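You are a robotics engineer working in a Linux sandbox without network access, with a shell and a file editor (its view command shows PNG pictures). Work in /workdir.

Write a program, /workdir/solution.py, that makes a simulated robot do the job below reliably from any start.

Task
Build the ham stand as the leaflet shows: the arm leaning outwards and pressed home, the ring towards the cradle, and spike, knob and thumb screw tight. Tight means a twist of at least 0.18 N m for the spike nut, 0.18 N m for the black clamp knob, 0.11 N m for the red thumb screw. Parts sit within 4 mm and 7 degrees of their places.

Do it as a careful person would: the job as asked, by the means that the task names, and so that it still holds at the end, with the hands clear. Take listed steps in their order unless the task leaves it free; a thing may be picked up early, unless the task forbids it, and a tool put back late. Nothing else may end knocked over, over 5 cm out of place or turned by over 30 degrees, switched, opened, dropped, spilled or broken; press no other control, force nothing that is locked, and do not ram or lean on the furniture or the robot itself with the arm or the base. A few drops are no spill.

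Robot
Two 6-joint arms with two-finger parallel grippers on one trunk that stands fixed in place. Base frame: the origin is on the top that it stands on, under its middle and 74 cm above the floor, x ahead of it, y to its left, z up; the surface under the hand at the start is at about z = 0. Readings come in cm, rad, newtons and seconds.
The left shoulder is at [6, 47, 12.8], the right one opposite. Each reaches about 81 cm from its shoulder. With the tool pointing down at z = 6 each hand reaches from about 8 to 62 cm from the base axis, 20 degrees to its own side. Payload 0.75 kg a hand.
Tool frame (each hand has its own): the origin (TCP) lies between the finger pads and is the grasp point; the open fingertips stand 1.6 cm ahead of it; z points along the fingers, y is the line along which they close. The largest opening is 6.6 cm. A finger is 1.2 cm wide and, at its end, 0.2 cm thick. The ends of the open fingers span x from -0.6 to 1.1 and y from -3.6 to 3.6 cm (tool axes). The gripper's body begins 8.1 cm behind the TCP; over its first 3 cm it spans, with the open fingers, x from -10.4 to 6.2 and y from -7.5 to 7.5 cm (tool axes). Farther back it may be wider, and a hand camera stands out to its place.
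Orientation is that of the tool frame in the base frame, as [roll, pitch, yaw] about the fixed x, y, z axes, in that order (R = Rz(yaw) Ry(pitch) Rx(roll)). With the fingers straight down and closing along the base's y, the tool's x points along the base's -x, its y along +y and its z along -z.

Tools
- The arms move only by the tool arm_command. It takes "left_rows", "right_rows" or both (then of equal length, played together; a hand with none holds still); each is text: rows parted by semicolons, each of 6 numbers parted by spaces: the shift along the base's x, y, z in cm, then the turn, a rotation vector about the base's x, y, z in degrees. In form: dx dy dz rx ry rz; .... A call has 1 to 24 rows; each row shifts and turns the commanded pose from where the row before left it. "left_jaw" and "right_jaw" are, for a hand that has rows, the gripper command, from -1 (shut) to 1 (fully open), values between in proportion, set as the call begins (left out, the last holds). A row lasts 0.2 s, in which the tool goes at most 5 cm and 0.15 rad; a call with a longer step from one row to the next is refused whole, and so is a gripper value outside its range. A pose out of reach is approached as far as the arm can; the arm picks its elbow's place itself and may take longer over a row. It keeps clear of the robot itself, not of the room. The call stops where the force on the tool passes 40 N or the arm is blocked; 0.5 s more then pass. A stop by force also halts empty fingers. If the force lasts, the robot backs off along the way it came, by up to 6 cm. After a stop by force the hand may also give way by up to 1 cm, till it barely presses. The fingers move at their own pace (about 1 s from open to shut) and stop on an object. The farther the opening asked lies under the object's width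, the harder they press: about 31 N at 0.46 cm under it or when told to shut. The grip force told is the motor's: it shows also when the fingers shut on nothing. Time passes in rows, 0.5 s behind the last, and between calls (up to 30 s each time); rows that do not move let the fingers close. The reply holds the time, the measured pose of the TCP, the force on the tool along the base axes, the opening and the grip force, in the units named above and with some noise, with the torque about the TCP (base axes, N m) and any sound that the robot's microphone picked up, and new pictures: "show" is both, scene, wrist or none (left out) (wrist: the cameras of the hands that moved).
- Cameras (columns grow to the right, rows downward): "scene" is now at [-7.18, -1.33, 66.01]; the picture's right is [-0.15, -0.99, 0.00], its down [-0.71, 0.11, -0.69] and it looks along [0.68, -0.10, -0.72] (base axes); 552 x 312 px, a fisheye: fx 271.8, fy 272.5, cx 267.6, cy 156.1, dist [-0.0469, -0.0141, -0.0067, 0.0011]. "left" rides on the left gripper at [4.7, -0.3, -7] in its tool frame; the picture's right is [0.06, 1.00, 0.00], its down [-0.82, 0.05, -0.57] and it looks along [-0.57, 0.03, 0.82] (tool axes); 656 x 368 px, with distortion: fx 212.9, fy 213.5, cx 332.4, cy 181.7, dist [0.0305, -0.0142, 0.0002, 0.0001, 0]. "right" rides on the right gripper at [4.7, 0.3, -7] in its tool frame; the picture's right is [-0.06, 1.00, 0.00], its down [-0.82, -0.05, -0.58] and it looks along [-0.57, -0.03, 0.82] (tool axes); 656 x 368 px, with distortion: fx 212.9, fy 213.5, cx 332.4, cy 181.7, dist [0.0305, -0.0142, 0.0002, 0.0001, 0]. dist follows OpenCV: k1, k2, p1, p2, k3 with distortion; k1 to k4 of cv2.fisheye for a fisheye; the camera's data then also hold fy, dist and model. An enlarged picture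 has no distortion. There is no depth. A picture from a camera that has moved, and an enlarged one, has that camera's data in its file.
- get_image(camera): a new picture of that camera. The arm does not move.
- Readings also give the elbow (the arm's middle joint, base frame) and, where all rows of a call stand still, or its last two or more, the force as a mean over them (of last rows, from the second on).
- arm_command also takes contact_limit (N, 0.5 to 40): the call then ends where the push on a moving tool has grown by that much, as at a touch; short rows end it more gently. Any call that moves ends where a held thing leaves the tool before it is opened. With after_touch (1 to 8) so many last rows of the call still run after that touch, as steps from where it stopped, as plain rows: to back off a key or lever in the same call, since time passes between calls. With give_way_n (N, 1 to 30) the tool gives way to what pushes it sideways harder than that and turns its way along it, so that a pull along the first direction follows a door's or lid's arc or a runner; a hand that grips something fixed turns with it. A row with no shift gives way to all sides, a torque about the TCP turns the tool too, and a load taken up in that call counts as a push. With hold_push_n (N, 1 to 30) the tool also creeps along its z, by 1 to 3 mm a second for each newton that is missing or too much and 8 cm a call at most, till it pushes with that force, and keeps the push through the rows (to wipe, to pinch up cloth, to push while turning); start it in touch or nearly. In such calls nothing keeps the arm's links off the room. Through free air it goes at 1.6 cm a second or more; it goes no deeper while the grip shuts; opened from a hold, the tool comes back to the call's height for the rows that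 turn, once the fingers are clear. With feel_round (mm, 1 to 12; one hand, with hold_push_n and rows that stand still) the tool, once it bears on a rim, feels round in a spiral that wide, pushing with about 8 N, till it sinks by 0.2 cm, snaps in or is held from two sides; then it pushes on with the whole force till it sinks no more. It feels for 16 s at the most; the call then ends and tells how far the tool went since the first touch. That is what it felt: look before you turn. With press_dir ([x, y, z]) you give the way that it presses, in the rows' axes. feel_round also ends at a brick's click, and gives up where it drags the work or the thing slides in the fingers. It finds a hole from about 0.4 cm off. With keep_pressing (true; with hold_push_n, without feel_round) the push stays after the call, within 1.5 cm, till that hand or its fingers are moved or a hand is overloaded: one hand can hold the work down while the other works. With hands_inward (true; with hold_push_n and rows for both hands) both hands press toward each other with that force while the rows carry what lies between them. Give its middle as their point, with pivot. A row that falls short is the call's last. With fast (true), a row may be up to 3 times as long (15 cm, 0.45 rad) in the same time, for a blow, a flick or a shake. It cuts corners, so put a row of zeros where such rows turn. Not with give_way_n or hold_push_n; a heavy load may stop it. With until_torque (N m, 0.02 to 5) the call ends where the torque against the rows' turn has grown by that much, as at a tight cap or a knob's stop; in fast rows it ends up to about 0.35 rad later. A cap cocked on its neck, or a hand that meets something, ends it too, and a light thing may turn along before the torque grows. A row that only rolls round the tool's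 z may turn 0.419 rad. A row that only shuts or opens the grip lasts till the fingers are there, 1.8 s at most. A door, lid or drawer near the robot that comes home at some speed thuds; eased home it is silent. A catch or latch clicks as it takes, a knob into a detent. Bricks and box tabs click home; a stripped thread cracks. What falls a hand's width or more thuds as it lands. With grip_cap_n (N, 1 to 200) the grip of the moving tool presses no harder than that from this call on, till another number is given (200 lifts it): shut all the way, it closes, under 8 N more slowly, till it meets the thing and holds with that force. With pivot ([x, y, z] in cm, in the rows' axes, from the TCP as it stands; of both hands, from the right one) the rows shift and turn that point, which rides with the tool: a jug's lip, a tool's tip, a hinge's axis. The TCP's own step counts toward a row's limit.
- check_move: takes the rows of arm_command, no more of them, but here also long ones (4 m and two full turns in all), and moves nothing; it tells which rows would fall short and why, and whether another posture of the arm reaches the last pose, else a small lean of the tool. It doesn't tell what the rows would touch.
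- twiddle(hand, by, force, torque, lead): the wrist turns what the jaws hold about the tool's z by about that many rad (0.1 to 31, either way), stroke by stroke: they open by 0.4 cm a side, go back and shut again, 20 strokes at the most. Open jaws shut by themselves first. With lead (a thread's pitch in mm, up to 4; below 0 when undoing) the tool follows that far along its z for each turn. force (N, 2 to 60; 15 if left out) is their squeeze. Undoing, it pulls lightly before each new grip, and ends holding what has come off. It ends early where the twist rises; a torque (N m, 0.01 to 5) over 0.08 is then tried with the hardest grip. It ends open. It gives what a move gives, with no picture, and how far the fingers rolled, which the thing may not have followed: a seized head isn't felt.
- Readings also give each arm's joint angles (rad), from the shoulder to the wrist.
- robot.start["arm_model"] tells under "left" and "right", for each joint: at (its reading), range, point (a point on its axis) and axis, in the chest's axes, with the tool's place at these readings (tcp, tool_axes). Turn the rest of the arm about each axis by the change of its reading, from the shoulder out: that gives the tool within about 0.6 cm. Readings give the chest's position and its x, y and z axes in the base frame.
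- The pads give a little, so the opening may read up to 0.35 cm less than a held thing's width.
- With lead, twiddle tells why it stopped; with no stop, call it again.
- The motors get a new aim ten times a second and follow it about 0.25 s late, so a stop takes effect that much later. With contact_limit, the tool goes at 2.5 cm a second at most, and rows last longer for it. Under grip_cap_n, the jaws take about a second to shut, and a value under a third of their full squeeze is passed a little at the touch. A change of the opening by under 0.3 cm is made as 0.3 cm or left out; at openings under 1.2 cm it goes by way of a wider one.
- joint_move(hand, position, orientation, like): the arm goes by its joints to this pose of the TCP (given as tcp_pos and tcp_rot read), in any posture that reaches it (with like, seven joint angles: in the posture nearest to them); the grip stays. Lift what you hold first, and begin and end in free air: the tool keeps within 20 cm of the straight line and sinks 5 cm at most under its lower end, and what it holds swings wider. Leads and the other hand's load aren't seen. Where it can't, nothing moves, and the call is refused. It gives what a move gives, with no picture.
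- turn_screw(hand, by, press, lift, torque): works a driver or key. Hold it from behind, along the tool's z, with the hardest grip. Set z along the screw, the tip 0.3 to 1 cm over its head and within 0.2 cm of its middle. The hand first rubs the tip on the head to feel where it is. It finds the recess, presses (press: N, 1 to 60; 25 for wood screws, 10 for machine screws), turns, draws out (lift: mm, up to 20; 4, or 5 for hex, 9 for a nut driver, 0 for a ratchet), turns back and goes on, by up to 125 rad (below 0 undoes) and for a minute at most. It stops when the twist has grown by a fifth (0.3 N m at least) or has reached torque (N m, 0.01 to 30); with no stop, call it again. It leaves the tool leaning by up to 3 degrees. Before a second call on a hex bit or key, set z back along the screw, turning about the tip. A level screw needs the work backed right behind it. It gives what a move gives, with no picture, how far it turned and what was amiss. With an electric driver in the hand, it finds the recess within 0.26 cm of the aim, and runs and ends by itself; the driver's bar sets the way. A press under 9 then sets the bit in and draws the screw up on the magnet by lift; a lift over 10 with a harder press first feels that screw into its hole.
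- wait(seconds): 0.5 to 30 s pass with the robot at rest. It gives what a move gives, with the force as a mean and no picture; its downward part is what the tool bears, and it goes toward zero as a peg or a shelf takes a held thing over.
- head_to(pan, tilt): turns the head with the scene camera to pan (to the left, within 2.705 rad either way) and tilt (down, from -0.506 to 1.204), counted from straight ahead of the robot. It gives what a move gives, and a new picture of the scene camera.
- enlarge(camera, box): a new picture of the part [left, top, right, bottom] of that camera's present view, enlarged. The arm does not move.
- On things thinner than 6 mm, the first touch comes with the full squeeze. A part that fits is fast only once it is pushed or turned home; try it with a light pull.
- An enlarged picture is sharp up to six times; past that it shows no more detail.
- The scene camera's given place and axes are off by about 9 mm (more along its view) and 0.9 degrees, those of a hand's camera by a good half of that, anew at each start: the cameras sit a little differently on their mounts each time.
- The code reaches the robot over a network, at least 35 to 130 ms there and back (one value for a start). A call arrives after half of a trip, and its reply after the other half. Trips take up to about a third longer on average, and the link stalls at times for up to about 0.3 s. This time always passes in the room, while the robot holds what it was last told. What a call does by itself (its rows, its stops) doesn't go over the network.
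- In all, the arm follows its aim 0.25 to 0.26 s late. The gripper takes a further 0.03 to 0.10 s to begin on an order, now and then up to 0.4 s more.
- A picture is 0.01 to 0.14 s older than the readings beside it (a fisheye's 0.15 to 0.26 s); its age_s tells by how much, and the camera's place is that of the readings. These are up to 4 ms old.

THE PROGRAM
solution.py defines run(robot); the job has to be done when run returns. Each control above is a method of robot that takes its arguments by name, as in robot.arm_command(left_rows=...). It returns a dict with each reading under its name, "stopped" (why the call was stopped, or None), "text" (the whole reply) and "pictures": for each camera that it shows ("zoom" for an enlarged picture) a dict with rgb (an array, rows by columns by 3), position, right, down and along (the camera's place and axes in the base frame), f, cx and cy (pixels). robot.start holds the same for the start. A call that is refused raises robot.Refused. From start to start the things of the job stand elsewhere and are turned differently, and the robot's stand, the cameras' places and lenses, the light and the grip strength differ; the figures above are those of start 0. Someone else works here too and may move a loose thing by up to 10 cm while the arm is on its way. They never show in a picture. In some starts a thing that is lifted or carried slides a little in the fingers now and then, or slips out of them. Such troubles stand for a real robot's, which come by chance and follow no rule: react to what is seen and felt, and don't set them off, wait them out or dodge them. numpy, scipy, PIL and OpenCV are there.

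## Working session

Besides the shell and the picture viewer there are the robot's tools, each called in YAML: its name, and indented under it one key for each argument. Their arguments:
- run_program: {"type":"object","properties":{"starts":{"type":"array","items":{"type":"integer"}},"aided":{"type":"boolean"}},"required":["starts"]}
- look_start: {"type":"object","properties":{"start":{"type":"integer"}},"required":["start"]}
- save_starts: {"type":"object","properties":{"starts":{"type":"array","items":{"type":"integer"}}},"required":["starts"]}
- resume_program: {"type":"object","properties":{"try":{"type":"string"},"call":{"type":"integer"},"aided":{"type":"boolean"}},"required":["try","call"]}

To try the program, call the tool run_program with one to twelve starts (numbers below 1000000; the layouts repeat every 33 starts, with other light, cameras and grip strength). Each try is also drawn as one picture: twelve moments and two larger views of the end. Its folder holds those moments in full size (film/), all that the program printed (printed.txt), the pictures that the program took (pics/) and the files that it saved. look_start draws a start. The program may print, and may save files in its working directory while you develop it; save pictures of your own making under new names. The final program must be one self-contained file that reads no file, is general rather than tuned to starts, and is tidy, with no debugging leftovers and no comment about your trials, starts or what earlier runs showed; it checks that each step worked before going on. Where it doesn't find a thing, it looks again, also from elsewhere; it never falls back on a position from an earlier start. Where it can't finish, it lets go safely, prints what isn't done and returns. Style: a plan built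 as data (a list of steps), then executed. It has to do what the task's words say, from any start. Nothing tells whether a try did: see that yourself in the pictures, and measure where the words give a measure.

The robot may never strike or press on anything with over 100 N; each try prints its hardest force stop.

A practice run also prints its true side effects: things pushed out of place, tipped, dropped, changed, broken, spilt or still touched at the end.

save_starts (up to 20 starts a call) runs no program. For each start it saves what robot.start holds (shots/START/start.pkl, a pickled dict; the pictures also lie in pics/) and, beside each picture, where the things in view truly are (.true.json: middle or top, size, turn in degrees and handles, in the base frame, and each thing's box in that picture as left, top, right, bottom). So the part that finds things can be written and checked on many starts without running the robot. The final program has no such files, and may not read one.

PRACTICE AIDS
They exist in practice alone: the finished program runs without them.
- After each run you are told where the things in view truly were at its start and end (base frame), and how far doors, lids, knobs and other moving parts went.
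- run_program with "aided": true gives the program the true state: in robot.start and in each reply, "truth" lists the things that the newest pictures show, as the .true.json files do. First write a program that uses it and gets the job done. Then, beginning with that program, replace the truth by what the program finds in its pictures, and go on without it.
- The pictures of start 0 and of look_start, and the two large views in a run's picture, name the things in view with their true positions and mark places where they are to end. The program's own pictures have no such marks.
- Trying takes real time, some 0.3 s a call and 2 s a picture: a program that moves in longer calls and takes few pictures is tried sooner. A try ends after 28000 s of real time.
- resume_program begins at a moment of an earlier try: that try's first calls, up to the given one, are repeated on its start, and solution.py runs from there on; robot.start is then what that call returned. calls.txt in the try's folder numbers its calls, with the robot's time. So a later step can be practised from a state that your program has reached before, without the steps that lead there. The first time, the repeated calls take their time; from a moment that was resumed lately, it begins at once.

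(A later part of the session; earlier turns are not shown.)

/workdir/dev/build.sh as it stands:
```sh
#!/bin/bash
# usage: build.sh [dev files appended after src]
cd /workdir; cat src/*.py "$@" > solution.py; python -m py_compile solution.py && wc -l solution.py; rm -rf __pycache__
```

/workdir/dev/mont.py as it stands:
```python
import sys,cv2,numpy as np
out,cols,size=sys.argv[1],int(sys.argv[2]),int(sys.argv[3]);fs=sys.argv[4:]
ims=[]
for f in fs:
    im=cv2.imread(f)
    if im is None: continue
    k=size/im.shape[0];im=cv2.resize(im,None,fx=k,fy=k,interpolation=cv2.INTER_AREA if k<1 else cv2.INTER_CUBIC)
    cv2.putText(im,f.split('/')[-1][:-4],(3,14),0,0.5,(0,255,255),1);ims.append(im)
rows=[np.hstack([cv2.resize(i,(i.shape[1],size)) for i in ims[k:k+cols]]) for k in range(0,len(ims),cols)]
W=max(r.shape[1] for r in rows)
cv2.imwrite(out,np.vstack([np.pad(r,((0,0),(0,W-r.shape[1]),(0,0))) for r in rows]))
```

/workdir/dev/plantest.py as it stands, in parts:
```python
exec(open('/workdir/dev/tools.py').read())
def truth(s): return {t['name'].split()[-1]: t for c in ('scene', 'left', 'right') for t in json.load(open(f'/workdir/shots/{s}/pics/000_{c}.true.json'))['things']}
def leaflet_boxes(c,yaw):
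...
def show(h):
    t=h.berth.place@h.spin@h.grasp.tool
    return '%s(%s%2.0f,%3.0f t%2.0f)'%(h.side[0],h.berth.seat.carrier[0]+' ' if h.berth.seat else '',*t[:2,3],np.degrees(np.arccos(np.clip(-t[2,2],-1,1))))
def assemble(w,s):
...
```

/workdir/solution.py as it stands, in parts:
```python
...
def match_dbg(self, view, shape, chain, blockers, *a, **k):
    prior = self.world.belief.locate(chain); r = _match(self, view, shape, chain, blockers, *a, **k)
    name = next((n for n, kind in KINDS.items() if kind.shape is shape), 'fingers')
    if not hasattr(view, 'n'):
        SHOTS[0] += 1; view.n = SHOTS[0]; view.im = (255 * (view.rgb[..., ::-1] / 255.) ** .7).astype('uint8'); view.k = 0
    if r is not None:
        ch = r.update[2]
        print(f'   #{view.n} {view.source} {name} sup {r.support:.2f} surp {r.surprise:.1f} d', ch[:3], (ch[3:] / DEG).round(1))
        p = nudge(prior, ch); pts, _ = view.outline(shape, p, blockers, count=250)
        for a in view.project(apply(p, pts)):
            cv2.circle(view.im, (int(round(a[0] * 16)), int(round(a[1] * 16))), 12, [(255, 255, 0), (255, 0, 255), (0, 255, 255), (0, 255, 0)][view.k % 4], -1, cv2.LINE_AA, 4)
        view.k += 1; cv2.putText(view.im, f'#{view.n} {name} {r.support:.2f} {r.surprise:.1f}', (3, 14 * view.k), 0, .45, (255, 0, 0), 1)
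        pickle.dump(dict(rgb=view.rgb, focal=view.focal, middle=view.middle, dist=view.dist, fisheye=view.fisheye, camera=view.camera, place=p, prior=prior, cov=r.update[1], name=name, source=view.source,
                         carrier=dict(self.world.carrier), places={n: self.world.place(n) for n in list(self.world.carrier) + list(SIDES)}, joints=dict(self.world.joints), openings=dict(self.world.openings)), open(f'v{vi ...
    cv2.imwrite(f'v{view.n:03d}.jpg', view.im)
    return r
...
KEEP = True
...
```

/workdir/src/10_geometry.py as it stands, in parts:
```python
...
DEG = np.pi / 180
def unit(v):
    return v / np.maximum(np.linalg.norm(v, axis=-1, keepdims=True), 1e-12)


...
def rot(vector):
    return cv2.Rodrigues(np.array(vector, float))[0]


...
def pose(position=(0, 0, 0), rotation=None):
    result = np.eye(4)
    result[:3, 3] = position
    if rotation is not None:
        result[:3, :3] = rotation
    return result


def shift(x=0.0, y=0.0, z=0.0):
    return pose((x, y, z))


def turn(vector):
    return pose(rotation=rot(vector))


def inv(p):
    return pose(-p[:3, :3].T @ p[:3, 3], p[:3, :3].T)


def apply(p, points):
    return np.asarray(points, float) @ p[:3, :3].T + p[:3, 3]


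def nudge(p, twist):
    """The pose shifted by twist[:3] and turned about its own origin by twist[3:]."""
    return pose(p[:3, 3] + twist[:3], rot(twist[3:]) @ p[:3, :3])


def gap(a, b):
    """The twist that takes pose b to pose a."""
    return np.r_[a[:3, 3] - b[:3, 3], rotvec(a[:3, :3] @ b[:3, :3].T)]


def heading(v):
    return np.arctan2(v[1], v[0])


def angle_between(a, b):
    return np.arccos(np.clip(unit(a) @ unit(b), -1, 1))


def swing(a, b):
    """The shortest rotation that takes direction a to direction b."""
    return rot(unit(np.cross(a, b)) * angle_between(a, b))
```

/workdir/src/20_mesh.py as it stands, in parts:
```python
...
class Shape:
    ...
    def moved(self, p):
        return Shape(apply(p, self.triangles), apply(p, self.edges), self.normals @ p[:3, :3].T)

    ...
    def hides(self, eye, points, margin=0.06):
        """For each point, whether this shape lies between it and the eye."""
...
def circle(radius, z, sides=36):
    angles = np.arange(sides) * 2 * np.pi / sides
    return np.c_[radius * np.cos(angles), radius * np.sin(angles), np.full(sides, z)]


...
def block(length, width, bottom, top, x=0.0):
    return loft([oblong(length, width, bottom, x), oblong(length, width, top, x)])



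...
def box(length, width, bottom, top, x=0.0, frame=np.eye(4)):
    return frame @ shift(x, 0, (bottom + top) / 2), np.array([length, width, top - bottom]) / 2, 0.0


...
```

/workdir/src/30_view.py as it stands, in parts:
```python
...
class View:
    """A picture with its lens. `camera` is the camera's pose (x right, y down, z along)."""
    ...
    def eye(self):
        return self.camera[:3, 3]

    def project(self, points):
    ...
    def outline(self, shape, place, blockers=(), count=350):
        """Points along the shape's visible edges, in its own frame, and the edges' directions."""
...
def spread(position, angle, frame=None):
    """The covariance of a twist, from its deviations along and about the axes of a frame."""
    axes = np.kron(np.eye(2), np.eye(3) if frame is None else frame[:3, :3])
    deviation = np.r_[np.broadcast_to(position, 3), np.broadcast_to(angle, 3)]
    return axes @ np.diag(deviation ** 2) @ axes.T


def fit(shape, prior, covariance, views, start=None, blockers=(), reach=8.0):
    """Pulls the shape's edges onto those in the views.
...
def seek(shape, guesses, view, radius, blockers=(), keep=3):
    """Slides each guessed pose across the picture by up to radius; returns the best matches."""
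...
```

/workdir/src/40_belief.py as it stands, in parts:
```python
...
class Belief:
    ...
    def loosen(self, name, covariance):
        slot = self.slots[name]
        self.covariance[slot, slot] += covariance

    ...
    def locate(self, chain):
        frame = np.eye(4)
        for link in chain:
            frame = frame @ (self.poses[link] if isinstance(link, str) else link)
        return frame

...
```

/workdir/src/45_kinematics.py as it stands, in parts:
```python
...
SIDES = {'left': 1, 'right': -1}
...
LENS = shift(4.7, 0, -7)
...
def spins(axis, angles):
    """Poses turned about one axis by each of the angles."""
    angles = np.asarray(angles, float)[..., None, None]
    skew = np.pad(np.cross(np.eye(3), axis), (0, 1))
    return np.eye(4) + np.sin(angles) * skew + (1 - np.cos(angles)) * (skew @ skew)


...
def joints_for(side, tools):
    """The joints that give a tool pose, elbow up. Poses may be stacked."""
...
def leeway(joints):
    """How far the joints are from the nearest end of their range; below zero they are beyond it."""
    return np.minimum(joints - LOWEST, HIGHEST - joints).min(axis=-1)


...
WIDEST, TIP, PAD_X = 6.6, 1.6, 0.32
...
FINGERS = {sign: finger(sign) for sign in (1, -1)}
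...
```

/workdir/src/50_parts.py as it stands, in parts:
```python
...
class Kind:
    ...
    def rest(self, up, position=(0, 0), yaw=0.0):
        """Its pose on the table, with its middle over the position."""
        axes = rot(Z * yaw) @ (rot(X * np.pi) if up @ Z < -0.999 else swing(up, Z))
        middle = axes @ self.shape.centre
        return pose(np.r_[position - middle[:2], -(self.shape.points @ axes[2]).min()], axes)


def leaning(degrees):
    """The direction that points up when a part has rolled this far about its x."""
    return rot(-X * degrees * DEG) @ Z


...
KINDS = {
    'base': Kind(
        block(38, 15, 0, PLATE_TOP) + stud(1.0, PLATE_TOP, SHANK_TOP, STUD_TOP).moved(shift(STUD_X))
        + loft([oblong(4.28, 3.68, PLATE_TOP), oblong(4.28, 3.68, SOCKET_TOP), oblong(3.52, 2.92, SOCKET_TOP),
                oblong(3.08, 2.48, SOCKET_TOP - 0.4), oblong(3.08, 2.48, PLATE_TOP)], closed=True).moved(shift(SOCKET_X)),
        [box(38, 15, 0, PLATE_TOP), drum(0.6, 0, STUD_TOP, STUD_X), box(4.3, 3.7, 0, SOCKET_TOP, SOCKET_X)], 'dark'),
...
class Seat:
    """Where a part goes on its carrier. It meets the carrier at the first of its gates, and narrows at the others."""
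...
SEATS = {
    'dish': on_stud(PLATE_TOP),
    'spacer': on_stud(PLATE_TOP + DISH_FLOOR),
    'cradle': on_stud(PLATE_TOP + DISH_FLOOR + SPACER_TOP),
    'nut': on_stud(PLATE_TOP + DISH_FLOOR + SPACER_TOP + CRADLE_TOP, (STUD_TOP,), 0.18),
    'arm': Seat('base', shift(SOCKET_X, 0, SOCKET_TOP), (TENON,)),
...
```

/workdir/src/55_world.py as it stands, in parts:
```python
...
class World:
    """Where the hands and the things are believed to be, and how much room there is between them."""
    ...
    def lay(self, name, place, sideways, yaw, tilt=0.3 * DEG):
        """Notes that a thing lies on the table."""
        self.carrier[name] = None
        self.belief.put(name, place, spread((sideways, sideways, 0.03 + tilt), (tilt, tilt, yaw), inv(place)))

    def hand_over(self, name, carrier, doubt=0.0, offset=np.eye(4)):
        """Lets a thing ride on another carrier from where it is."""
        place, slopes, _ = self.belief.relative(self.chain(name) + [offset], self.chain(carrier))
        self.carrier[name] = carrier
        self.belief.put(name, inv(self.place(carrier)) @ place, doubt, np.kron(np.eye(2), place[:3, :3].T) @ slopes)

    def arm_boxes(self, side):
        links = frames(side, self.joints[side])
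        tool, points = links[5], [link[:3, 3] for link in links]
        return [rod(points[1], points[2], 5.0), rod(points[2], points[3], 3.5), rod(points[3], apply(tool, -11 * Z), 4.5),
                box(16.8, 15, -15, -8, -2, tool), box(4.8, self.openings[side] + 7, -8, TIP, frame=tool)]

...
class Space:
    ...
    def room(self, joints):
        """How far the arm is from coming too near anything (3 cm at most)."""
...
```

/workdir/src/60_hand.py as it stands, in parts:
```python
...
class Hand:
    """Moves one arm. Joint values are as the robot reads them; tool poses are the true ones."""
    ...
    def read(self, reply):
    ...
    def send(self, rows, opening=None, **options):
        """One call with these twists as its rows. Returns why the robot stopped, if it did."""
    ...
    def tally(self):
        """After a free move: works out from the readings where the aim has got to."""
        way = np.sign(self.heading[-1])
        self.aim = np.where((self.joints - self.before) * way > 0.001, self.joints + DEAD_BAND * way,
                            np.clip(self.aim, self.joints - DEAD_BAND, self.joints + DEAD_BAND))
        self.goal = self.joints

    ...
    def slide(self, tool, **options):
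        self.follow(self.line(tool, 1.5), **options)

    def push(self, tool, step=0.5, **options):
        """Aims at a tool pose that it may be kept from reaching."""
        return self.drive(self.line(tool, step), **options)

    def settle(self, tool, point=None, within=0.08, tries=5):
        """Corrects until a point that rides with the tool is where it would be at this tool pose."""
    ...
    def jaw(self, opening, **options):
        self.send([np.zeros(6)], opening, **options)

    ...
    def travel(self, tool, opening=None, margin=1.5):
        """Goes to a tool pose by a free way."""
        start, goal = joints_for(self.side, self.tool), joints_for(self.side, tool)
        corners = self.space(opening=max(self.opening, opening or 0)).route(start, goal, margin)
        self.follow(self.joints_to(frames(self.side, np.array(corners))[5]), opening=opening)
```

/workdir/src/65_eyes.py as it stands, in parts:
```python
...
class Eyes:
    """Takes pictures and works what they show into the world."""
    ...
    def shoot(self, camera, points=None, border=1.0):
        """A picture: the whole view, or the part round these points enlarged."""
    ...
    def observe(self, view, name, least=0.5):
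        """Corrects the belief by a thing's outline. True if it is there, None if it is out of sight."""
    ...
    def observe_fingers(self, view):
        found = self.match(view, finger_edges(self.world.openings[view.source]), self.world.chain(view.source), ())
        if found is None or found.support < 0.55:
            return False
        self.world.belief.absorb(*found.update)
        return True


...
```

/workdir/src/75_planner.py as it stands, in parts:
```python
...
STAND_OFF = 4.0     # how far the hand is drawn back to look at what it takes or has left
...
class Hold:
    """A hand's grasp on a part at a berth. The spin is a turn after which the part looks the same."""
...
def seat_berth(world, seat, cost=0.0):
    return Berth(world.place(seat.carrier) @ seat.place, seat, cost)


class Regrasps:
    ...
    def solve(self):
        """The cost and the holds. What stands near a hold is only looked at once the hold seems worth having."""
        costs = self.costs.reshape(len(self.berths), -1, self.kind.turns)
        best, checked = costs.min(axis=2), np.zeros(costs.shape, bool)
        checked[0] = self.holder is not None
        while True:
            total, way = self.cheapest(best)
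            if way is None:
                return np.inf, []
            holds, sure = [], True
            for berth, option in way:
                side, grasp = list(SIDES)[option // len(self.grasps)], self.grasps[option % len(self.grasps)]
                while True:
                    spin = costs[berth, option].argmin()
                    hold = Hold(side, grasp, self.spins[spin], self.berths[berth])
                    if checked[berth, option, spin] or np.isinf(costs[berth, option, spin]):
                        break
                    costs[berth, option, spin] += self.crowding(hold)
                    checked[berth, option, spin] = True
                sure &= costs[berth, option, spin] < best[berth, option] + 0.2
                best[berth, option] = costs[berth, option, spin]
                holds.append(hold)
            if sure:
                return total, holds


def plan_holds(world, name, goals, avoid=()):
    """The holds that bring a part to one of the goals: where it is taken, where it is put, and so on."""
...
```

```bash
cd /workdir && cat > src/80_skills.py <<'EOF'


# ---------------------------------------------------------------- handling

class Lost(Trouble):
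    """A thing is not where it was believed to be."""


def facing(yaw, tilt=0.0):
    """The tool's axes with the fingers down, the camera on the side of yaw, and tilted towards it."""
    return rot(Z * yaw) @ rot(X * np.pi) @ rot(Y * tilt)


class Worker:
    """Takes parts and puts them where they belong."""

    def __init__(self, robot):
        self.robot, self.world = robot, World()
        self.belief = self.world.belief
        self.hands = {side: Hand(robot, self.world, side) for side in SIDES}
        self.eyes = Eyes(robot, self.world, self.hands)
        self.parked = set()

    def park(self, hand):
        if hand.side not in self.parked:
            hand.travel(pose((24, 50 * SIDES[hand.side], 32), facing(np.pi)), margin=3)
            self.parked.add(hand.side)

    def use(self, side):
        """The hand of this side, with the other one out of its way."""
        for hand in self.hands.values():
            if hand.side != side:
                self.park(hand)
        self.parked.discard(side)
        return self.hands[side]

    def look_at(self, hand, name, border=1.0):
        view = self.eyes.shoot(hand.side, apply(self.world.place(name), KINDS[name].cloud), border)
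        if not self.eyes.observe(view, name):
            raise Lost(name)

    def pick(self, name, hold):
        hand, grasp = self.use(hold.side), hold.grasp

        def tool(back=0.0):
            return self.world.place(name) @ hold.spin @ grasp.tool @ shift(z=-back)

        hand.travel(tool(STAND_OFF), grasp.opening)
        self.look_at(hand, name, 1.5)
        hand.slide(tool(1.0 + max(0.0, TIP - 0.5)))
        hand.settle(tool(1.0 + max(0.0, TIP - 0.5)), within=0.15)
        self.look_at(hand, name)
        hand.slide(tool(0.3))
        hand.settle(tool())
        hand.jaw(0)
        if not -0.45 < hand.opening - grasp.width < 0.3:
            print('width', hand.opening, grasp.width)
        self.world.seats.pop(name, None)
        self.world.take(name, hand.side, inv(hold.spin @ grasp.tool))
        hand.slide(shift(z=hold.berth.rise) @ hand.tool)
        self.look_at(hand, name)

    def put(self, name, hold):
        hand, berth = self.use(hold.side), hold.berth

        def tool(height, twist=0.0):
            place = self.world.place(berth.seat.carrier) @ berth.seat.place if berth.seat else berth.place
            return shift(z=height) @ place @ turn(Z * twist) @ hold.spin @ inv(self.belief.poses[name])

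        if berth.seat:
            self.sight(hand, name, berth, tool(berth.rise))
            self.insert(hand, name, berth.seat, tool)
        else:
            hand.travel(tool(berth.rise))
            self.belief.loosen(name, SLIP)
            self.look_at(hand, name)
            hand.slide(tool(0.3))
            hand.settle(tool(0.3), self.world.place(name)[:3, 3], 0.15)
            hand.push(tool(-0.12))
        return tool

    def let_go(self, hand, name, hold):
        berth = hold.berth
        place = self.world.place(name)
        hand.jaw(min(WIDEST, hand.opening + 1.5))
        if berth.seat:
            self.world.seat(name, berth.seat, hold.spin)
        else:
            up = min(KINDS[name].rests, key=lambda rest: angle_between(rest, place[2, :3]))
            self.world.lay(name, KINDS[name].settled(place, up), 0.15, 2 * DEG)
        hand.tally()
        hand.slide(hand.tool @ shift(z=-STAND_OFF))
        self.look_at(hand, name)

    def sight(self, hand, name, berth, hover):
        """Looks at the part and its seat together, from as near to the hovering pose as a clear view allows."""
        seat = berth.seat
        gate = apply(berth.place, seat.gates[0] * Z)
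        marks = gate + np.r_[circle(0.8, 0, 6), circle(0.8, -1.2, 6)] * [1, 1, seat.carrier != 'holder']
        fingers = [shape.moved(shift(y=sign * hand.opening / 2)) for sign, shape in FINGERS.items()]
        blockers = fingers + [KINDS[name].shape.moved(self.belief.poses[name])]
        space, best = hand.space(), (-np.inf, hover)
        for x, y, z in product(range(-8, 9), range(-6, 7, 2), (0.3, 2)):
            tool = shift(*(hover[:3, :2] @ [x, y] * [1, 1, 0] + z * Z)) @ hover
            local = apply(inv(tool), marks)
            hidden = np.any([shape.hides(LENS[:3, 3], local) for shape in blockers], axis=0)
            merit = -12 * hidden.mean() - np.linalg.norm([x, y, z]) / 2
            if merit > best[0]:
                joints = joints_for(hand.side, tool)
                if leeway(joints) > 0 and space.room(joints) > 0.7:
                    best = merit, tool
        hand.travel(best[1])
        self.belief.loosen(name, SLIP)
        held = apply(self.world.place(name), KINDS[name].cloud)
        near = [other for other in self.world.carrier if other != name and self.world.root(other) == self.world.root(seat.carrier)]
        view = self.eyes.shoot(hand.side, np.r_[held, marks, marks - 2 * Z], 1.0)
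        if not self.eyes.observe(view, name):
            raise Lost(name)
        for other in near:
            self.eyes.observe(view, other)

    def height_of(self, name, seat):
        return (inv(self.world.place(seat.carrier) @ seat.place) @ self.world.place(name))[2, 3]

    def insert(self, hand, name, seat, tool):
        hand.slide(tool(seat.gates[0] + 0.8))
        for gate in seat.gates:
            hand.slide(tool(gate + 0.3))
            hand.settle(tool(gate + 0.3), self.world.place(name)[:3, 3], (0.05, 0.05, 0.12))
            self.note(name, seat, 'over gate')
            hand.push(tool(gate - 0.45))
            self.note(name, seat, 'through gate %.2f' % (gate - 0.45))
            if self.height_of(name, seat) > gate - 0.25:
                for _ in range(2):
                    hand.send(np.zeros((3, 6)), hold_push_n=6, feel_round=3, press_dir=[0, 0, -1])
                    hand.aim = hand.goal = hand.joints
                    self.note(name, seat, hand.reply['text'][:300])
                    if self.height_of(name, seat) < gate - 0.25:
                        break
        if not seat.torque:
            hand.push(tool(-0.2), 0.8)
            self.note(name, seat, 'down')

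    def note(self, name, seat, text):
        rel = inv(self.world.place(seat.carrier) @ seat.place) @ self.world.place(name)
        hand = self.hands[self.world.carrier[name]]
        print('  ', name, text, rel[:3, 3], 'axis', (rel[:2, 2] / DEG).round(1), 'yaw %.1f' % (heading(rel[:3, 0]) / DEG),
              'F', hand.reply[hand.side + '_force'], hand.reply[hand.side + '_ft_torque'], 'op', hand.opening)


SLIP = spread(0.1, 2 * DEG)
EOF
python - <<'EOF'
s=open('/workdir/src/55_world.py').read()
a=s.index('    def hand_over'); b=s.index('    def arm_boxes')
s=s[:a]+'''    def root(self, name):
        """The thing on the table, or the hand, that a thing rides on in the end."""
        return name if name in SIDES or self.carrier[name] is None else self.root(self.carrier[name])

    def take(self, name, side, planned):
        """Notes that a hand has shut on a thing, which centres and squares it between the fingers."""
        twist = gap(inv(self.place(side)) @ self.place(name) @ inv(planned), np.eye(4)) * [1, 0, 1, 0, 1, 0]
        in_hand = nudge(np.eye(4), twist) @ planned
        lever = np.block([[np.eye(3), np.cross(np.eye(3), in_hand[:3, 3]).T], [np.zeros((3, 3)), np.eye(3)]])
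        lever = np.kron(np.eye(2), in_hand[:3, :3].T) @ lever
        self.carrier[name] = side
        self.belief.put(name, in_hand, lever @ spread((0.15, 0.08, 0.15), np.array([3, 4, 3]) * DEG) @ lever.T)

    def seat(self, name, seat, spin=np.eye(4), doubt=spread(0.06, 1.5 * DEG)):
        self.carrier[name], self.seats[name] = seat.carrier, seat
        self.belief.put(name, seat.place @ spin, doubt)

'''+s[b:]
open('/workdir/src/55_world.py','w').write(s)
s=open('/workdir/src/50_parts.py').read()
s=s.replace('''

def leaning(''','''
    def settled(self, place, up):
        """Its pose on the table that is nearest to the given one."""
        level = swing(place[:3, :3] @ up, Z) @ place[:3, :3] @ self.rest(up)[:3, :3].T
        return self.rest(up, apply(place, self.shape.centre)[:2], heading(level[:, 0]))


def leaning(''')
open('/workdir/src/50_parts.py','w').write(s)
EOF
cat > dev/dbg.py <<'EOF'


# ---- development aids (not part of the final program)
import pickle, time, json, os
np.set_printoptions(precision=2, suppress=True, linewidth=220)
SHOTS = [0]; CALLS = [0]; KEEP = False
class Counted:
    """counts the calls, and saves the world at marks so that a try can be resumed"""
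    def __init__(self, robot): self.r = robot; self.start = robot.start; self.Refused = robot.Refused
    def __getattr__(self, n):
        f = getattr(self.r, n)
        def g(**k):
            CALLS[0] += 1; r = f(**k); self.last = r
            if r.get('stopped'): print('   STOPPED', r['stopped'])
            return r
        return g
def mark(w, tag):
    d = dict(world=w.world.__dict__, belief=w.belief.__dict__, hands={s: {k: v for k, v in h.__dict__.items() if k not in ('robot', 'world', 'reply')} for s, h in w.hands.items()},
             wide={c: v.__dict__ for c, v in w.eyes.wide.items()}, extra={k: v for k, v in w.__dict__.items() if k not in ('robot', 'world', 'belief', 'hands', 'eyes')}, calls=CALLS[0], shots=SHOTS[0])
    d['world'] = {k: v for k, v in d['world'].items() if k != 'belief'}
    d['world']['seats'] = {n: s.__dict__ for n, s in w.world.seats.items()}
    pickle.dump(d, open(f'mark_{CALLS[0]}.pkl', 'wb')); print(f'== mark {CALLS[0]}: {tag}')
def restore(w, path):
    d = pickle.load(open(path, 'rb')); w.world.__dict__.update(d['world']); w.belief.__dict__.update(d['belief']); w.__dict__.update(d['extra'])
    w.world.seats = {n: Seat(**s) for n, s in w.world.seats.items()}
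    for s, h in w.hands.items(): h.__dict__.update(d['hands'][s])
    for c, v in d['wide'].items(): w.eyes.wide[c] = View.__new__(View); w.eyes.wide[c].__dict__.update(v)
    CALLS[0] = d['calls']; SHOTS[0] = d['shots']
_match = Eyes.match
def match_dbg(self, view, shape, chain, blockers, *a, **k):
    prior = self.world.belief.locate(chain); r = _match(self, view, shape, chain, blockers, *a, **k)
    name = next((n for n, kind in KINDS.items() if kind.shape is shape), 'fingers')
    if not hasattr(view, 'n'):
        SHOTS[0] += 1; view.n = SHOTS[0]; view.im = (255 * (view.rgb[..., ::-1] / 255.) ** .7).astype('uint8'); view.k = 0
    if r is not None:
        ch = r.update[2]
        print(f'   #{view.n} {view.source} {name} sup {r.support:.2f} surp {r.surprise:.1f} d', ch[:3], (ch[3:] / DEG).round(1))
        p = nudge(prior, ch); pts, _ = view.outline(shape, p, blockers, count=250)
        for a in view.project(apply(p, pts)):
            cv2.circle(view.im, (int(round(a[0] * 16)), int(round(a[1] * 16))), 12, [(255, 255, 0), (255, 0, 255), (0, 255, 255), (0, 255, 0)][view.k % 4], -1, cv2.LINE_AA, 4)
        view.k += 1; cv2.putText(view.im, f'#{view.n} {name} {r.support:.2f} {r.surprise:.1f}', (3, 14 * view.k), 0, .45, (255, 0, 0), 1)
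        pickle.dump(dict(rgb=view.rgb, focal=view.focal, middle=view.middle, dist=view.dist, fisheye=view.fisheye, camera=view.camera, place=p, prior=prior, cov=r.update[1], name=name, source=view.source,
                         carrier=dict(self.world.carrier), places={n: self.world.place(n) for n in list(self.world.carrier) + list(SIDES)}, joints=dict(self.world.joints), openings=dict(self.world.openings)), open(f'v{view.n:03d}_{name}.pkl', 'wb')) if KEEP else None
    cv2.imwrite(f'v{view.n:03d}.jpg', view.im)
    return r
Eyes.match = match_dbg
def start_truth():
    s = int(os.getcwd().split('start')[-1].split('_')[0]) % 33
    return {t['name'].split()[-1]: t for c in ('scene', 'left', 'right') for t in json.load(open(f'/workdir/shots/{s}/pics/000_{c}.true.json'))['things']}
def show(h):
    t=h.berth.place@h.spin@h.grasp.tool
    return '%s(%s%2.0f,%3.0f t%2.0f)'%(h.side[0],h.berth.seat.carrier[0]+' ' if h.berth.seat else '',*t[:2,3],np.degrees(np.arccos(np.clip(-t[2,2],-1,1))))
EOF
cat > dev/x0.py <<'EOF'
def lay_truth(w, sigma=0.3):
    world = w.world
    for n, t in start_truth().items():
        if n == 'leaflet':
            f = pose(np.r_[t['centre'][:2], 0], rot(Z * (t['yaw'] + 90) * DEG))
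            world.furniture += [box(19.3 * (1 - k / 4), 42, 0, 26.5 * (k + 1) / 4, 19.3 * k / 8, f) for k in range(4)]
            continue
        k = KINDS[n]; up = Z if t['tilt'] < 45 else leaning(103) if n == 'screw' else Y
        world.lay(n, k.rest(up, np.array(t['centre'][:2]), t['yaw'] * DEG), sigma, 2 * DEG, (0.3 if up is Z else 1.5) * DEG)
def calibrate(w):
    rng = np.random.default_rng(0)
    for s in SIDES: w.eyes.observe_fingers(w.eyes.wide[s])
    for s in SIDES:
        h = w.use(s); n = 0; base = w.world.place('base')
        while n < 4:
            target = apply(base, [rng.uniform(-12, 12), 0, 2]); R = rot(np.r_[rng.normal(0, .4, 2), 0]) @ facing(rng.uniform(0, 6.28))
            tool = pose(target - R @ (np.array([4.7, 0, -7]) + rng.uniform(20, 26) * unit(np.array([-.4, 0, .9]))), R); q = joints_for(s, tool)
            if leeway(q) < .1 or h.space().room(q) < 2.9: continue
            h.travel(tool, margin=3); n += 1
            v = w.eyes.shoot(s); w.eyes.observe(v, 'base')
            if n < 3: w.eyes.observe_fingers(v)
    w.park(h)
    for n in ('nut',):
        c = apply(w.world.place(n), KINDS[n].shape.centre); v = w.eyes.shoot('scene', c[None], 5); k = KINDS[n]
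        G = seek(k.shape, [k.rest(Y, c[:2], a) for a in np.arange(0, 6.28, .15)], v, 2)
        p = max((fit(k.shape, g, spread(.8, (.03, .03, .2)), [v]) for g in G), key=lambda r: r[2])[0]
        w.world.lay(n, k.rest(Y, c[:2], heading(k.settled(p, Y)[:3, 0])), .3, 8 * DEG, 1.5 * DEG)
def bring(w, name, stop=False):
    seat = SEATS[name]
    for _ in range(8):
        holds = plan_holds(w.world, name, [seat_berth(w.world, seat)])
        print(name, 'plan', ' '.join(show(h) for h in holds[w.world.carrier[name] in SIDES:]))
        if w.world.carrier[name] not in SIDES:
            w.pick(name, holds[0]); mark(w, 'picked ' + name); continue
        tool = w.put(name, holds[1]); hand = w.hands[holds[1].side]
        if holds[1].berth.seat is seat and stop: return hand, holds[1], tool
        w.let_go(hand, name, holds[1]); mark(w, 'put ' + name)
        if holds[1].berth.seat is seat: return
EOF
cat > dev/x1.py <<'EOF'
def run(robot):
    w = Worker(Counted(robot)); lay_truth(w); calibrate(w); mark(w, 'calibrated')
    for n in ('dish', 'spacer', 'cradle', 'arm', 'ring', 'washer'):
        try: bring(w, n)
        except Trouble as e:
            print('TROUBLE', n, repr(e)); return
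EOF
python - <<'EOF'
s=open('/workdir/src/75_planner.py').read()
s=s.replace('''                    hold = Hold(side, grasp, self.spins[spin], self.berths[berth])
''','''                    hold = Hold(side, grasp, self.spins[spin], self.berths[berth])
''')
open('/workdir/src/75_planner.py','w').write(s)
EOF
dev/build.sh dev/dbg.py dev/x0.py dev/x1.py
```

```text
1493 solution.py
```

run_program:
  starts: [8]

```text
start 8: the program ran to its end; ended at 372 s after 226 calls; force stops 0; side effects: none; picture: runs/015_start8/film.png
truly, at the start (base frame, cm): slate stand base middle [26.0, 0.0, 3.3], turned -90.0 degrees; steel drip dish middle [32.9, 30.2, 1.0], turned -88.0 degrees; black spacer middle [31.7, 44.1, 1.0], turned 86.0 degrees; steel ham cradle middle [0.5, 19.5, 2.1], turned 37.0 degrees; hoof ring middle [22.2, -48.4, 4.3], turned -127.0 degrees; thick brass washer middle [12.1, -24.3, 0.5], turned 120.0 degrees; spike nut middle [46.6, 27.5, 1.3], turned -82.0 degrees; wooden stand arm middle [39.1, -10.6, 1.7], turned 164.0 degrees; black clamp knob middle [47.1, -32.0, 1.4], turned -60.0 degrees; red thumb screw middle [44.8, -23.8, 0.9], turned -158.0 degrees; leaflet middle [56.1, 2.2, 13.3], turned -90.0 degrees; small parts holder middle [34.5, -30.0, 1.2], turned 180.0 degrees
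truly, at the end (base frame, cm): slate stand base middle [26.0, 0.0, 3.3], turned -90.0 degrees; steel drip dish middle [26.0, 10.9, 3.3], turned -120.0 degrees; black spacer middle [26.0, 11.0, 3.7], turned 47.0 degrees; steel ham cradle middle [26.0, 11.0, 6.8], turned 90.0 degrees; hoof ring middle [26.0, -11.9, 20.4], turned -90.0 degrees; thick brass washer middle [12.1, -24.3, 0.5], turned 120.0 degrees; spike nut middle [46.6, 27.5, 1.3], turned -82.0 degrees; wooden stand arm middle [26.0, -14.6, 10.9], turned -90.0 degrees; black clamp knob middle [47.1, -32.0, 1.4], turned -60.0 degrees; red thumb screw middle [44.8, -23.8, 0.9], turned -158.0 degrees; small parts holder middle [34.5, -30.0, 1.2], turned 180.0 degrees; leaflet middle [56.1, 2.2, 13.3], turned -90.0 degrees
e: 0.2
left_joint angles: [-0.188, -0.531, 0.0, 1.733, 0.003, 1.913, -0.148] [0.22 0.7  2.22] axis [1.1 0.6] yaw 2.1 F [9.2, 5.7, 11.9] [-0.17, 0.32, 0.09] op 3.0
   arm clock: 325.5
left_tcp_pos: [24.17, 50.39, 32.55]
left_tcp_rot: [-3.141, 0.028, -3.103]
left_force: [6.0, 1.0, 4.9]
left_mean force: [5.98, 0.3, 5.34]
left_ft_torque: [0.14, -0.2, 0.09]
left_opening: 6.44
left_gripper_force: 0.0
left_joint angles: [-0.188, -0.531, 0.0, 1.733, 0.003, 1.913, -0.148]
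le [0.17 0.69 2.17] axis [1.3 0.1] yaw 1.8 F [-5.6, -7.3, 4.6] [0.41, -0.31, -0.38] op 3.0
   arm down [0.06 0.18 0.19] axis [-0.3  0.3] yaw -1.2 F [9.6, 0.3, 20.7] [-0.4, 0.13, 0.3] op 3.04
   #35 right arm sup 0.79 surp 2.8 d [ 0.06 -0.1   0.29] [-0.2 -0.7  1.3]
== mark 196: put arm
ring plan r(24,-46 t 5) r(a 26,-11 t 4)
   #36 right ring sup 0.74 surp 1.2 d [ 0.21 -0.03 -0.11] [-0.2 -0.4  0.5]
   #37 right ring sup 0.72 surp 1.1 d [-0.04 -0.03 -0.01] [-0.1  0.   0. ]
   #38 right ring sup 0.74 surp 0.3 d [-0.06 -0.02  0.08] [-0.4  0.3 -0.2]
== mark 208: picked ring
ring plan r(a 26,-11 t 4)
   #39 right ring sup 0.74 surp 5.1 d [ 0.07  0.13 -0.54] [ 0.9 -0.1  0.1]
   #39 right base sup 0.89 surp 1.8 d [ 0.03 -0.13 -0.19] [-0.2 -0.   0.4]
   #39 right arm sup 0.74 surp 3.2 d [-0.13  0.07  0.18] [ 0.3  1.  -0.1]
   ring over gate [-0.02  0.03  2.99] axis [ 0.2 -0.2] yaw 0.1 F [10.3, 16.9, 6.8] [-0.16, 0.02, -0.04] op 1.83
   ring through gate 2.20 [0.09 0.03 2.19] axis [-0.2 -0.1] yaw -0.0 F [10.0, 16.0, 7.1] [-0.12, 0.2, 0.08] op 1.87
   ring over gate [-0.04  0.02  0.66] axis [-0.   0.2] yaw 0.0 F [3.5, 8.5, 7.2] [-0.24, 0.13, -0.04] op 1.83
   ring through gate 0.13 [-0.19 -0.02  0.53] axis [ 0.7 -0.3] yaw -0.0 F [6.5, 12.5, 15.1] [-0.46, 0.15, 0.0] op 1.87
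   STOPPED stopped in row 3 (right hand): it sank and bears again, or is held from two sides; the commanded pose is now the measured one
   ring clock: 369.5
left_tcp_pos: [24.16, 50.39, 32.55]
left_tcp_rot: [-3.141, 0.028, -3.103]
left_force: [-1.5, -0.2, -2.5]
left_mean force: [5.72, 0.37, 5.1]
left_ft_torque: [0.15, -0.22, 0.06]
left_opening: 6.44
left_gripper_force: 0.2
left_joint angles: [-0.188, -0.531, 0.0, 1.733, 0.003, 1.913, -0.148 [-0.99  0.1  -0.33] axis [ 3.9 -1.2] yaw -0.2 F [-1.4, -4.0, 0.3] [-0.37, 0.27, 0.08] op 1.91
   ring down [-0.37 -0.   -0.02] axis [ 1.2 -0.6] yaw -0.0 F [-4.0, -7.9, -1.9] [0.26, -0.06, 0.04] op 1.87
   #40 right ring sup 0.31 surp 2.5 d [ 0.13 -0.25  0.03] [-0.5 -1.1  0.2]
TROUBLE ring Lost('ring')
```

```bash
cd /workdir && grep -v '^left_\|^right_\|^le' runs/015_start8/printed.txt | cut -c1-210
```

```text
   #1 left fingers sup 0.85 surp 0.9 d [-0.2  -0.01  0.43] [-0.3  0.2 -0.2]
   #2 right fingers sup 0.86 surp 0.8 d [ 0.08 -0.36 -0.28] [ 0.2  0.2 -0.1]
   #3 left base sup 0.75 surp 0.9 d [ 0.51 -0.27  0.38] [-0.5 -1.   1.5]
   #3 left fingers sup 0.87 surp 1.6 d [-0.03 -0.01  0.01] [-0.  -0.  -0.2]
   #4 left base sup 0.80 surp 1.9 d [-0.31 -0.29  0.09] [-0.2  0.1  0.2]
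   #4 left fingers sup 0.85 surp 1.0 d [ 0.   -0.01 -0.02] [ 0.  0. -0.]
   #5 left base sup 0.73 surp 1.8 d [-0.06  0.14 -0.05] [ 0.   0.1 -0. ]
   #6 left base sup 0.80 surp 1.2 d [-0.09 -0.11  0.11] [-0.3  0.2 -0. ]
   #7 right base sup 0.78 surp 1.6 d [-0.24 -0.4  -0.1 ] [ 0.5 -0.6  3.2]
   #7 right fingers sup 0.90 surp 1.7 d [ 0.02  0.02 -0.02] [ 0.3 -0.1 -0.2]
   #8 right base sup 0.69 surp 2.0 d [-0.23  0.07  0.18] [ 0.3 -0.4  0.2]
   #8 right fingers sup 0.87 surp 2.2 d [ 0.02  0.02 -0.01] [-0.   0.1 -0.1]
   #9 right base sup 0.81 surp 2.1 d [ 0.01  0.2  -0.01] [-0.3  0.  -0.1]
   #10 right base sup 0.66 surp 1.1 d [-0.03  0.1  -0.11] [-0.1 -0.  -0. ]
== mark 35: calibrated
dish plan l(30, 26 t 0) l(b 21,  9 t 0)
   #11 left dish sup 0.70 surp 1.3 d [-0.04  0.05 -0.04] [ 0.3  0.7 -0.1]
   #12 left dish sup 0.72 surp 1.3 d [-0.01  0.04 -0.01] [ 0.   0.3 -0.1]
   #13 left dish sup 0.77 surp 0.4 d [ 0.03 -0.02  0.02] [-0.5 -0.1  0. ]
== mark 45: picked dish
dish plan l(b 21,  9 t 0)
   #14 left dish sup 0.76 surp 0.5 d [ 0.03 -0.04 -0.03] [-0.   0.2  0. ]
   #14 left base sup 0.65 surp 1.7 d [ 0.24 -0.05  0.02] [-0.  -0.2 -0.1]
   dish over gate [-0.06 -0.11  4.87] axis [0.4 0.4] yaw -30.4 F [-0.5, 0.2, -2.1] [-0.02, -0.07, -0.03] op 0.27
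   dish through gate 4.15 [0.16 0.17 4.3 ] axis [-0.6 -0.5] yaw -29.8 F [1.3, -1.9, 3.7] [0.12, 0.21, 0.03] op 0.27
   dish over gate [ 0.01 -0.08  3.19] axis [ 0.1 -0. ] yaw -30.0 F [2.7, -6.4, -5.2] [0.25, 0.05, -0.03] op 0.27
   dish through gate 2.57 [0.07 0.03 2.77] axis [-0.5 -0. ] yaw -30.5 F [1.2, -5.6, 1.4] [0.27, 0.04, -0.05] op 0.27
   dish down [0.09 0.01 0.46] axis [-0.7 -0.1] yaw -30.1 F [0.0, -0.4, 7.0] [0.35, 0.25, 0.09] op 0.27
   #15 left dish sup 0.83 surp 3.7 d [-0.01 -0.01  0.42] [ 0.7  0.6 -0.4]
== mark 67: put dish
spacer plan l(32, 44 t 0) l(b 26, 11 t 0)
   #16 left spacer sup 0.72 surp 1.7 d [ 0.14  0.03 -0.09] [ 0.2 -1.2 -1.2]
   #17 left spacer sup 0.69 surp 1.1 d [-0.02  0.04  0.02] [ 0.  -0.3 -0.4]
   #18 left spacer sup 0.63 surp 0.4 d [-0.04  0.01  0.02] [-0.  -0.1 -0.5]
== mark 77: picked spacer
spacer plan l(b 26, 11 t 0)
   #19 left spacer sup 0.70 surp 0.6 d [ 0.01 -0.01 -0.02] [ 0.1 -0.   1.5]
   #19 left base sup 0.72 surp 1.4 d [ 0.08  0.03 -0.11] [ 0.1 -0.2  0.1]
   #19 left dish sup 0.91 surp 3.6 d [ 0.03 -0.07  0.21] [-0.2 -0.3 -0. ]
   spacer over gate [0.03 0.04 4.65] axis [-0.2 -0. ] yaw 135.0 F [6.2, -12.3, -1.0] [0.25, 0.02, -0.01] op 4.1
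   spacer through gate 3.85 [0.09 0.16 4.32] axis [-0.7 -0.6] yaw 135.0 F [0.9, -3.1, 4.0] [0.17, 0.18, 0.06] op 4.1
   spacer clock: 139.4
   spacer over gate [ 0.21 -0.27  3.29] axis [-0.2  0.2] yaw 134.3 F [-3.7, 7.3, -1.4] [0.07, -0.04, -0.02] op 4.1
   spacer through gate 2.27 [0.24 0.08 2.79] axis [-0.4 -0.5] yaw 135.0 F [0.7, -2.3, 10.0] [0.27, 0.22, 0.04] op 4.1
   STOPPED stopped in row 3 (left hand): it sank and bears again, or is held from two sides; the commanded pose is now the measured one
   spacer clock: 153.3
   spacer down [0.04 0.16 0.13] axis [-0.4 -0.4] yaw 135.1 F [-2.9, 8.0, 3.8] [-0.18, -0.31, 0.01] op 4.1
   #20 left spacer sup 0.76 surp 3.7 d [ 0.06 -0.02  0.32] [-0.   0.5 -0.1]
== mark 98: put spacer
cradle plan l( 1, 19 t10) l(b 26, 11 t10)
   #21 left cradle sup 0.75 surp 1.9 d [-0.13 -0.06 -0.29] [ 0.3 -0.1  0.5]
   #22 left cradle sup 0.71 surp 1.1 d [ 0.02 -0.02 -0.04] [0.  0.2 0.1]
   #23 left cradle sup 0.82 surp 0.4 d [ 0.02 -0.05 -0.01] [-0.2  0.4  0.2]
== mark 109: picked cradle
cradle plan l(b 26, 11 t10)
   #24 left cradle sup 0.75 surp 0.4 d [ 0.02 -0.03 -0.02] [ 0.1  0.3 -0. ]
   #24 left base sup 0.70 surp 1.4 d [ 0.04 -0.    0.02] [0.1 0.2 0.1]
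   #24 left dish sup 0.93 surp 0.8 d [-0.02  0.01  0.04] [ 0.1  0.1 -0. ]
   #24 left spacer sup 0.82 surp 1.2 d [ 0.06 -0.    0.02] [-0.1 -0.4  0.1]
   cradle over gate [0.14 0.16 2.84] axis [-0.4 -0.1] yaw -179.9 F [2.3, -6.3, 1.2] [0.17, 0.2, 0.1] op 4.95
   cradle through gate 1.87 [ 0.12 -0.01  2.26] axis [-0.5 -0.4] yaw -179.9 F [1.0, -2.3, 2.6] [0.19, 0.08, 0.06] op 4.95
   STOPPED stopped in row 3 (left hand): it sank and bears again, or is held from two sides; the commanded pose is now the measured one
   cradle clock: 193.7
 [0.04 0.07 0.78] axis [ 0.1 -0.3] yaw 179.6 F [-1.0, 2.9, 1.5] [-0.17, 0.01, -0.03] op 4.95
   cradle over gate [-0.09 -0.04  1.41] axis [0.3 0. ] yaw -179.9 F [5.5, -5.7, -7.1] [-0.02, 0.04, 0.01] op 4.95
   cradle through gate 0.29 [0.05 0.05 1.27] axis [-0.8 -0.8] yaw 179.7 F [0.6, -0.3, 14.6] [0.47, 0.18, 0.07] op 4.95
   STOPPED stopped in row 3 (left hand): it sank and bears again, or is held from two sides; the commanded pose is now the measured one
   cradle clock: 207.3
   STOPPED stopped in row 3 (left hand): it sank and bears again, or is held from two sides; the commanded pose is now the measured one
   cradle clock: 222.4
l [-0.04  0.08  0.67] axis [-1.4 -0.7] yaw -179.5 F [-2.3, 4.8, -0.7] [-0.06, -0.13, -0.06] op 4.95
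   cradle down [0.02 0.09 0.63] axis [-0.5 -0.3] yaw -180.0 F [-6.4, 12.3, 13.2] [-0.14, -0.13, -0.07] op 4.95
   #25 left cradle sup 0.78 surp 2.6 d [0.07 0.03 0.21] [-0.3  0.  -0.2]
== mark 135: put cradle
arm plan r(40,-10 t 5) r(42,-57 t 5) r(42,-57 t45) r(b 26,-14 t47)
   #26 right arm sup 0.82 surp 1.5 d [ 0.31  0.08 -0.18] [-0.5  0.4  0.6]
   #27 right arm sup 0.75 surp 0.8 d [ 0.01  0.04 -0.04] [0.1 0.1 0.1]
   #28 right arm sup 0.76 surp 1.3 d [-0.07  0.06 -0.09] [ 0.4  0.3 -1.4]
== mark 153: picked arm
arm plan r(42,-57 t 4) r(42,-57 t45) r(b 26,-15 t46)
   #29 right arm sup 0.77 surp 0.6 d [ 0.04 -0.01 -0.06] [ 0.2 -0.2 -0.1]
   #30 right arm sup 0.78 surp 1.2 d [-0.17  0.08 -0.19] [0.4 0.4 0.4]
== mark 162: put arm
arm plan r(42,-57 t45) r(b 26,-15 t46)
   #31 right arm sup 0.74 surp 1.1 d [ 0.12  0.01 -0.04] [ 0.1  0.1 -0.2]
   #32 right arm sup 0.68 surp 1.1 d [-0.02 -0.04 -0.02] [ 0.  -0.1 -0. ]
   #33 right arm sup 0.71 surp 1.2 d [-0.08 -0.02  0.02] [ 0.6 -0.7 -0.2]
== mark 177: picked arm
arm plan r(b 26,-15 t46)
   #34 right arm sup 0.59 surp 3.8 d [-0.15  0.04 -0.31] [-0.5  2.6 -3.2]
   arm over gate [0.03 0.29 2.76] axis [ 0.5 -0.4] yaw -0.2 F [5.9, -4.9, 20.9] [0.05, -0.14, -0.22] op 2.96
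   arm through gate 1.80 [-0.01  0.43  2.6 ] axis [ 0.7 -0.7] yaw -0.5 F [8.7, -6.4, 32.5] [-0.43, 0.17, 0.1] op 3.0
   arm clock: 308.8
   arm clock: 325.5
   arm down [0.06 0.18 0.19] axis [-0.3  0.3] yaw -1.2 F [9.6, 0.3, 20.7] [-0.4, 0.13, 0.3] op 3.04
   #35 right arm sup 0.79 surp 2.8 d [ 0.06 -0.1   0.29] [-0.2 -0.7  1.3]
== mark 196: put arm
ring plan r(24,-46 t 5) r(a 26,-11 t 4)
   #36 right ring sup 0.74 surp 1.2 d [ 0.21 -0.03 -0.11] [-0.2 -0.4  0.5]
   #37 right ring sup 0.72 surp 1.1 d [-0.04 -0.03 -0.01] [-0.1  0.   0. ]
   #38 right ring sup 0.74 surp 0.3 d [-0.06 -0.02  0.08] [-0.4  0.3 -0.2]
== mark 208: picked ring
ring plan r(a 26,-11 t 4)
   #39 right ring sup 0.74 surp 5.1 d [ 0.07  0.13 -0.54] [ 0.9 -0.1  0.1]
   #39 right base sup 0.89 surp 1.8 d [ 0.03 -0.13 -0.19] [-0.2 -0.   0.4]
   #39 right arm sup 0.74 surp 3.2 d [-0.13  0.07  0.18] [ 0.3  1.  -0.1]
   ring over gate [-0.02  0.03  2.99] axis [ 0.2 -0.2] yaw 0.1 F [10.3, 16.9, 6.8] [-0.16, 0.02, -0.04] op 1.83
   ring through gate 2.20 [0.09 0.03 2.19] axis [-0.2 -0.1] yaw -0.0 F [10.0, 16.0, 7.1] [-0.12, 0.2, 0.08] op 1.87
   ring over gate [-0.04  0.02  0.66] axis [-0.   0.2] yaw 0.0 F [3.5, 8.5, 7.2] [-0.24, 0.13, -0.04] op 1.83
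   ring through gate 0.13 [-0.19 -0.02  0.53] axis [ 0.7 -0.3] yaw -0.0 F [6.5, 12.5, 15.1] [-0.46, 0.15, 0.0] op 1.87
   STOPPED stopped in row 3 (right hand): it sank and bears again, or is held from two sides; the commanded pose is now the measured one
   ring clock: 369.5
   ring down [-0.37 -0.   -0.02] axis [ 1.2 -0.6] yaw -0.0 F [-4.0, -7.9, -1.9] [0.26, -0.06, 0.04] op 1.87
   #40 right ring sup 0.31 surp 2.5 d [ 0.13 -0.25  0.03] [-0.5 -1.1  0.2]
TROUBLE ring Lost('ring')
```

View /workdir/runs/015_start8/film.png

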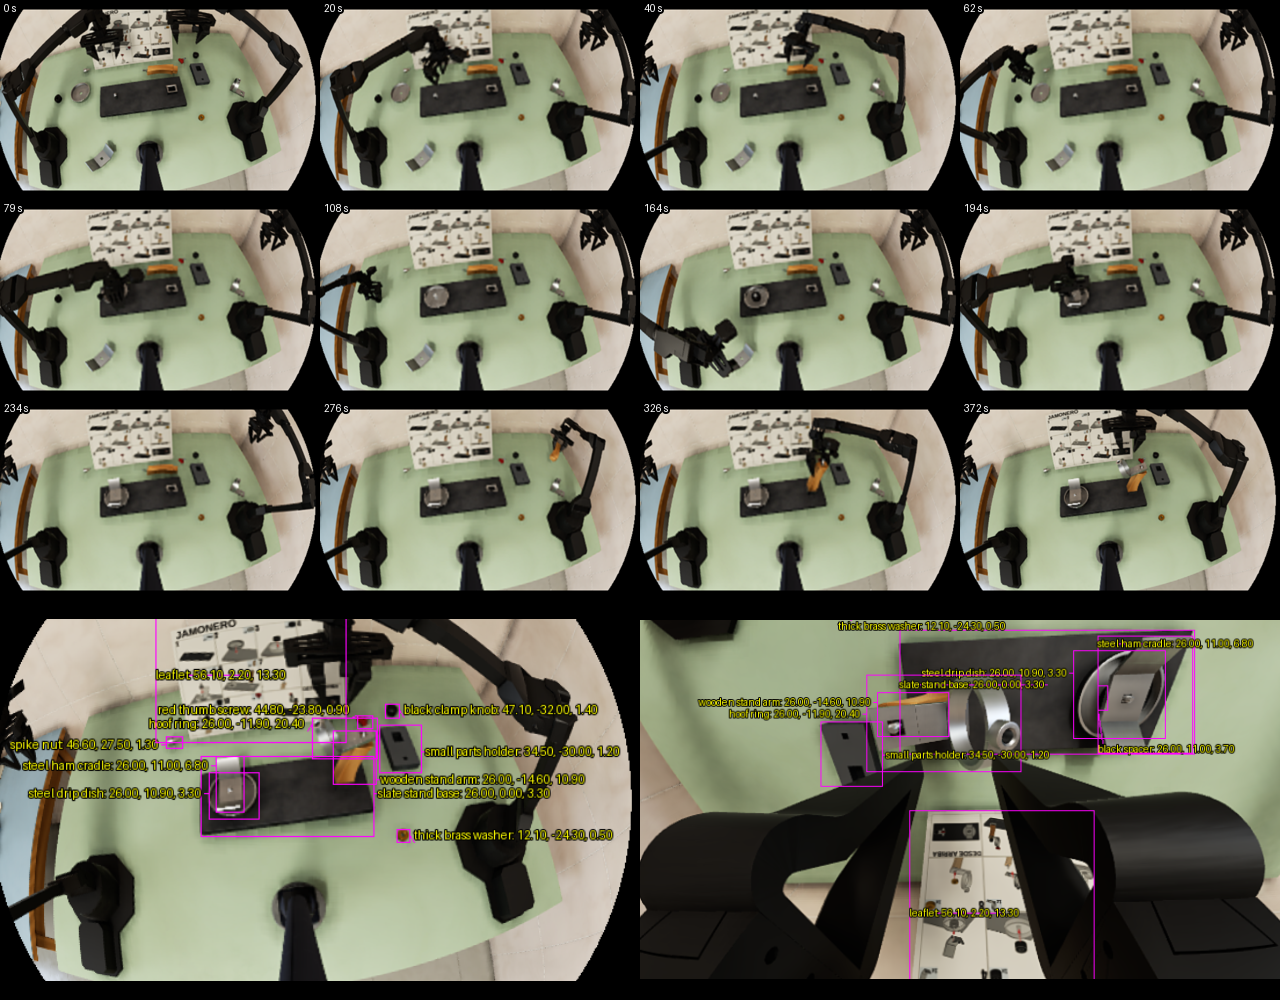

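```bash
cd /workdir && R=runs/015_start8; python dev/mont.py tmp/a.png 4 380 $R/v014.jpg $R/v015.jpg $R/v019.jpg $R/v024.jpg $R/v025.jpg $R/v034.jpg $R/v035.jpg $R/v039.jpg $R/v040.jpg runs/008_start31/stud1.png runs/008_start31/stud3.png runs/008_start31/stud5.png; python - <<'EOF'
import pickle
print(open('/workdir/runs/015_start8/calls.txt').read()[-600:])
EOF
```

```text
341.2 s enlarge
202 342.5 s arm_command
203 342.6 s enlarge
204 343.6 s arm_command
205 344.4 s arm_command
206 345.5 s arm_command
207 346.5 s arm_command
208 346.6 s enlarge
209 350.4 s arm_command
210 351.6 s arm_command
211 351.6 s enlarge
212 353.2 s arm_command
213 354.1 s arm_command
214 355.0 s arm_command
215 355.8 s arm_command
216 356.6 s arm_command
217 357.3 s arm_command
218 358.1 s arm_command
219 358.9 s arm_command
220 359.6 s arm_command
221 360.6 s arm_command
222 369.5 s arm_command
223 370.3 s arm_command
224 371.2 s arm_command
225 372.4 s arm_command
226 372.5 s enlarge
```

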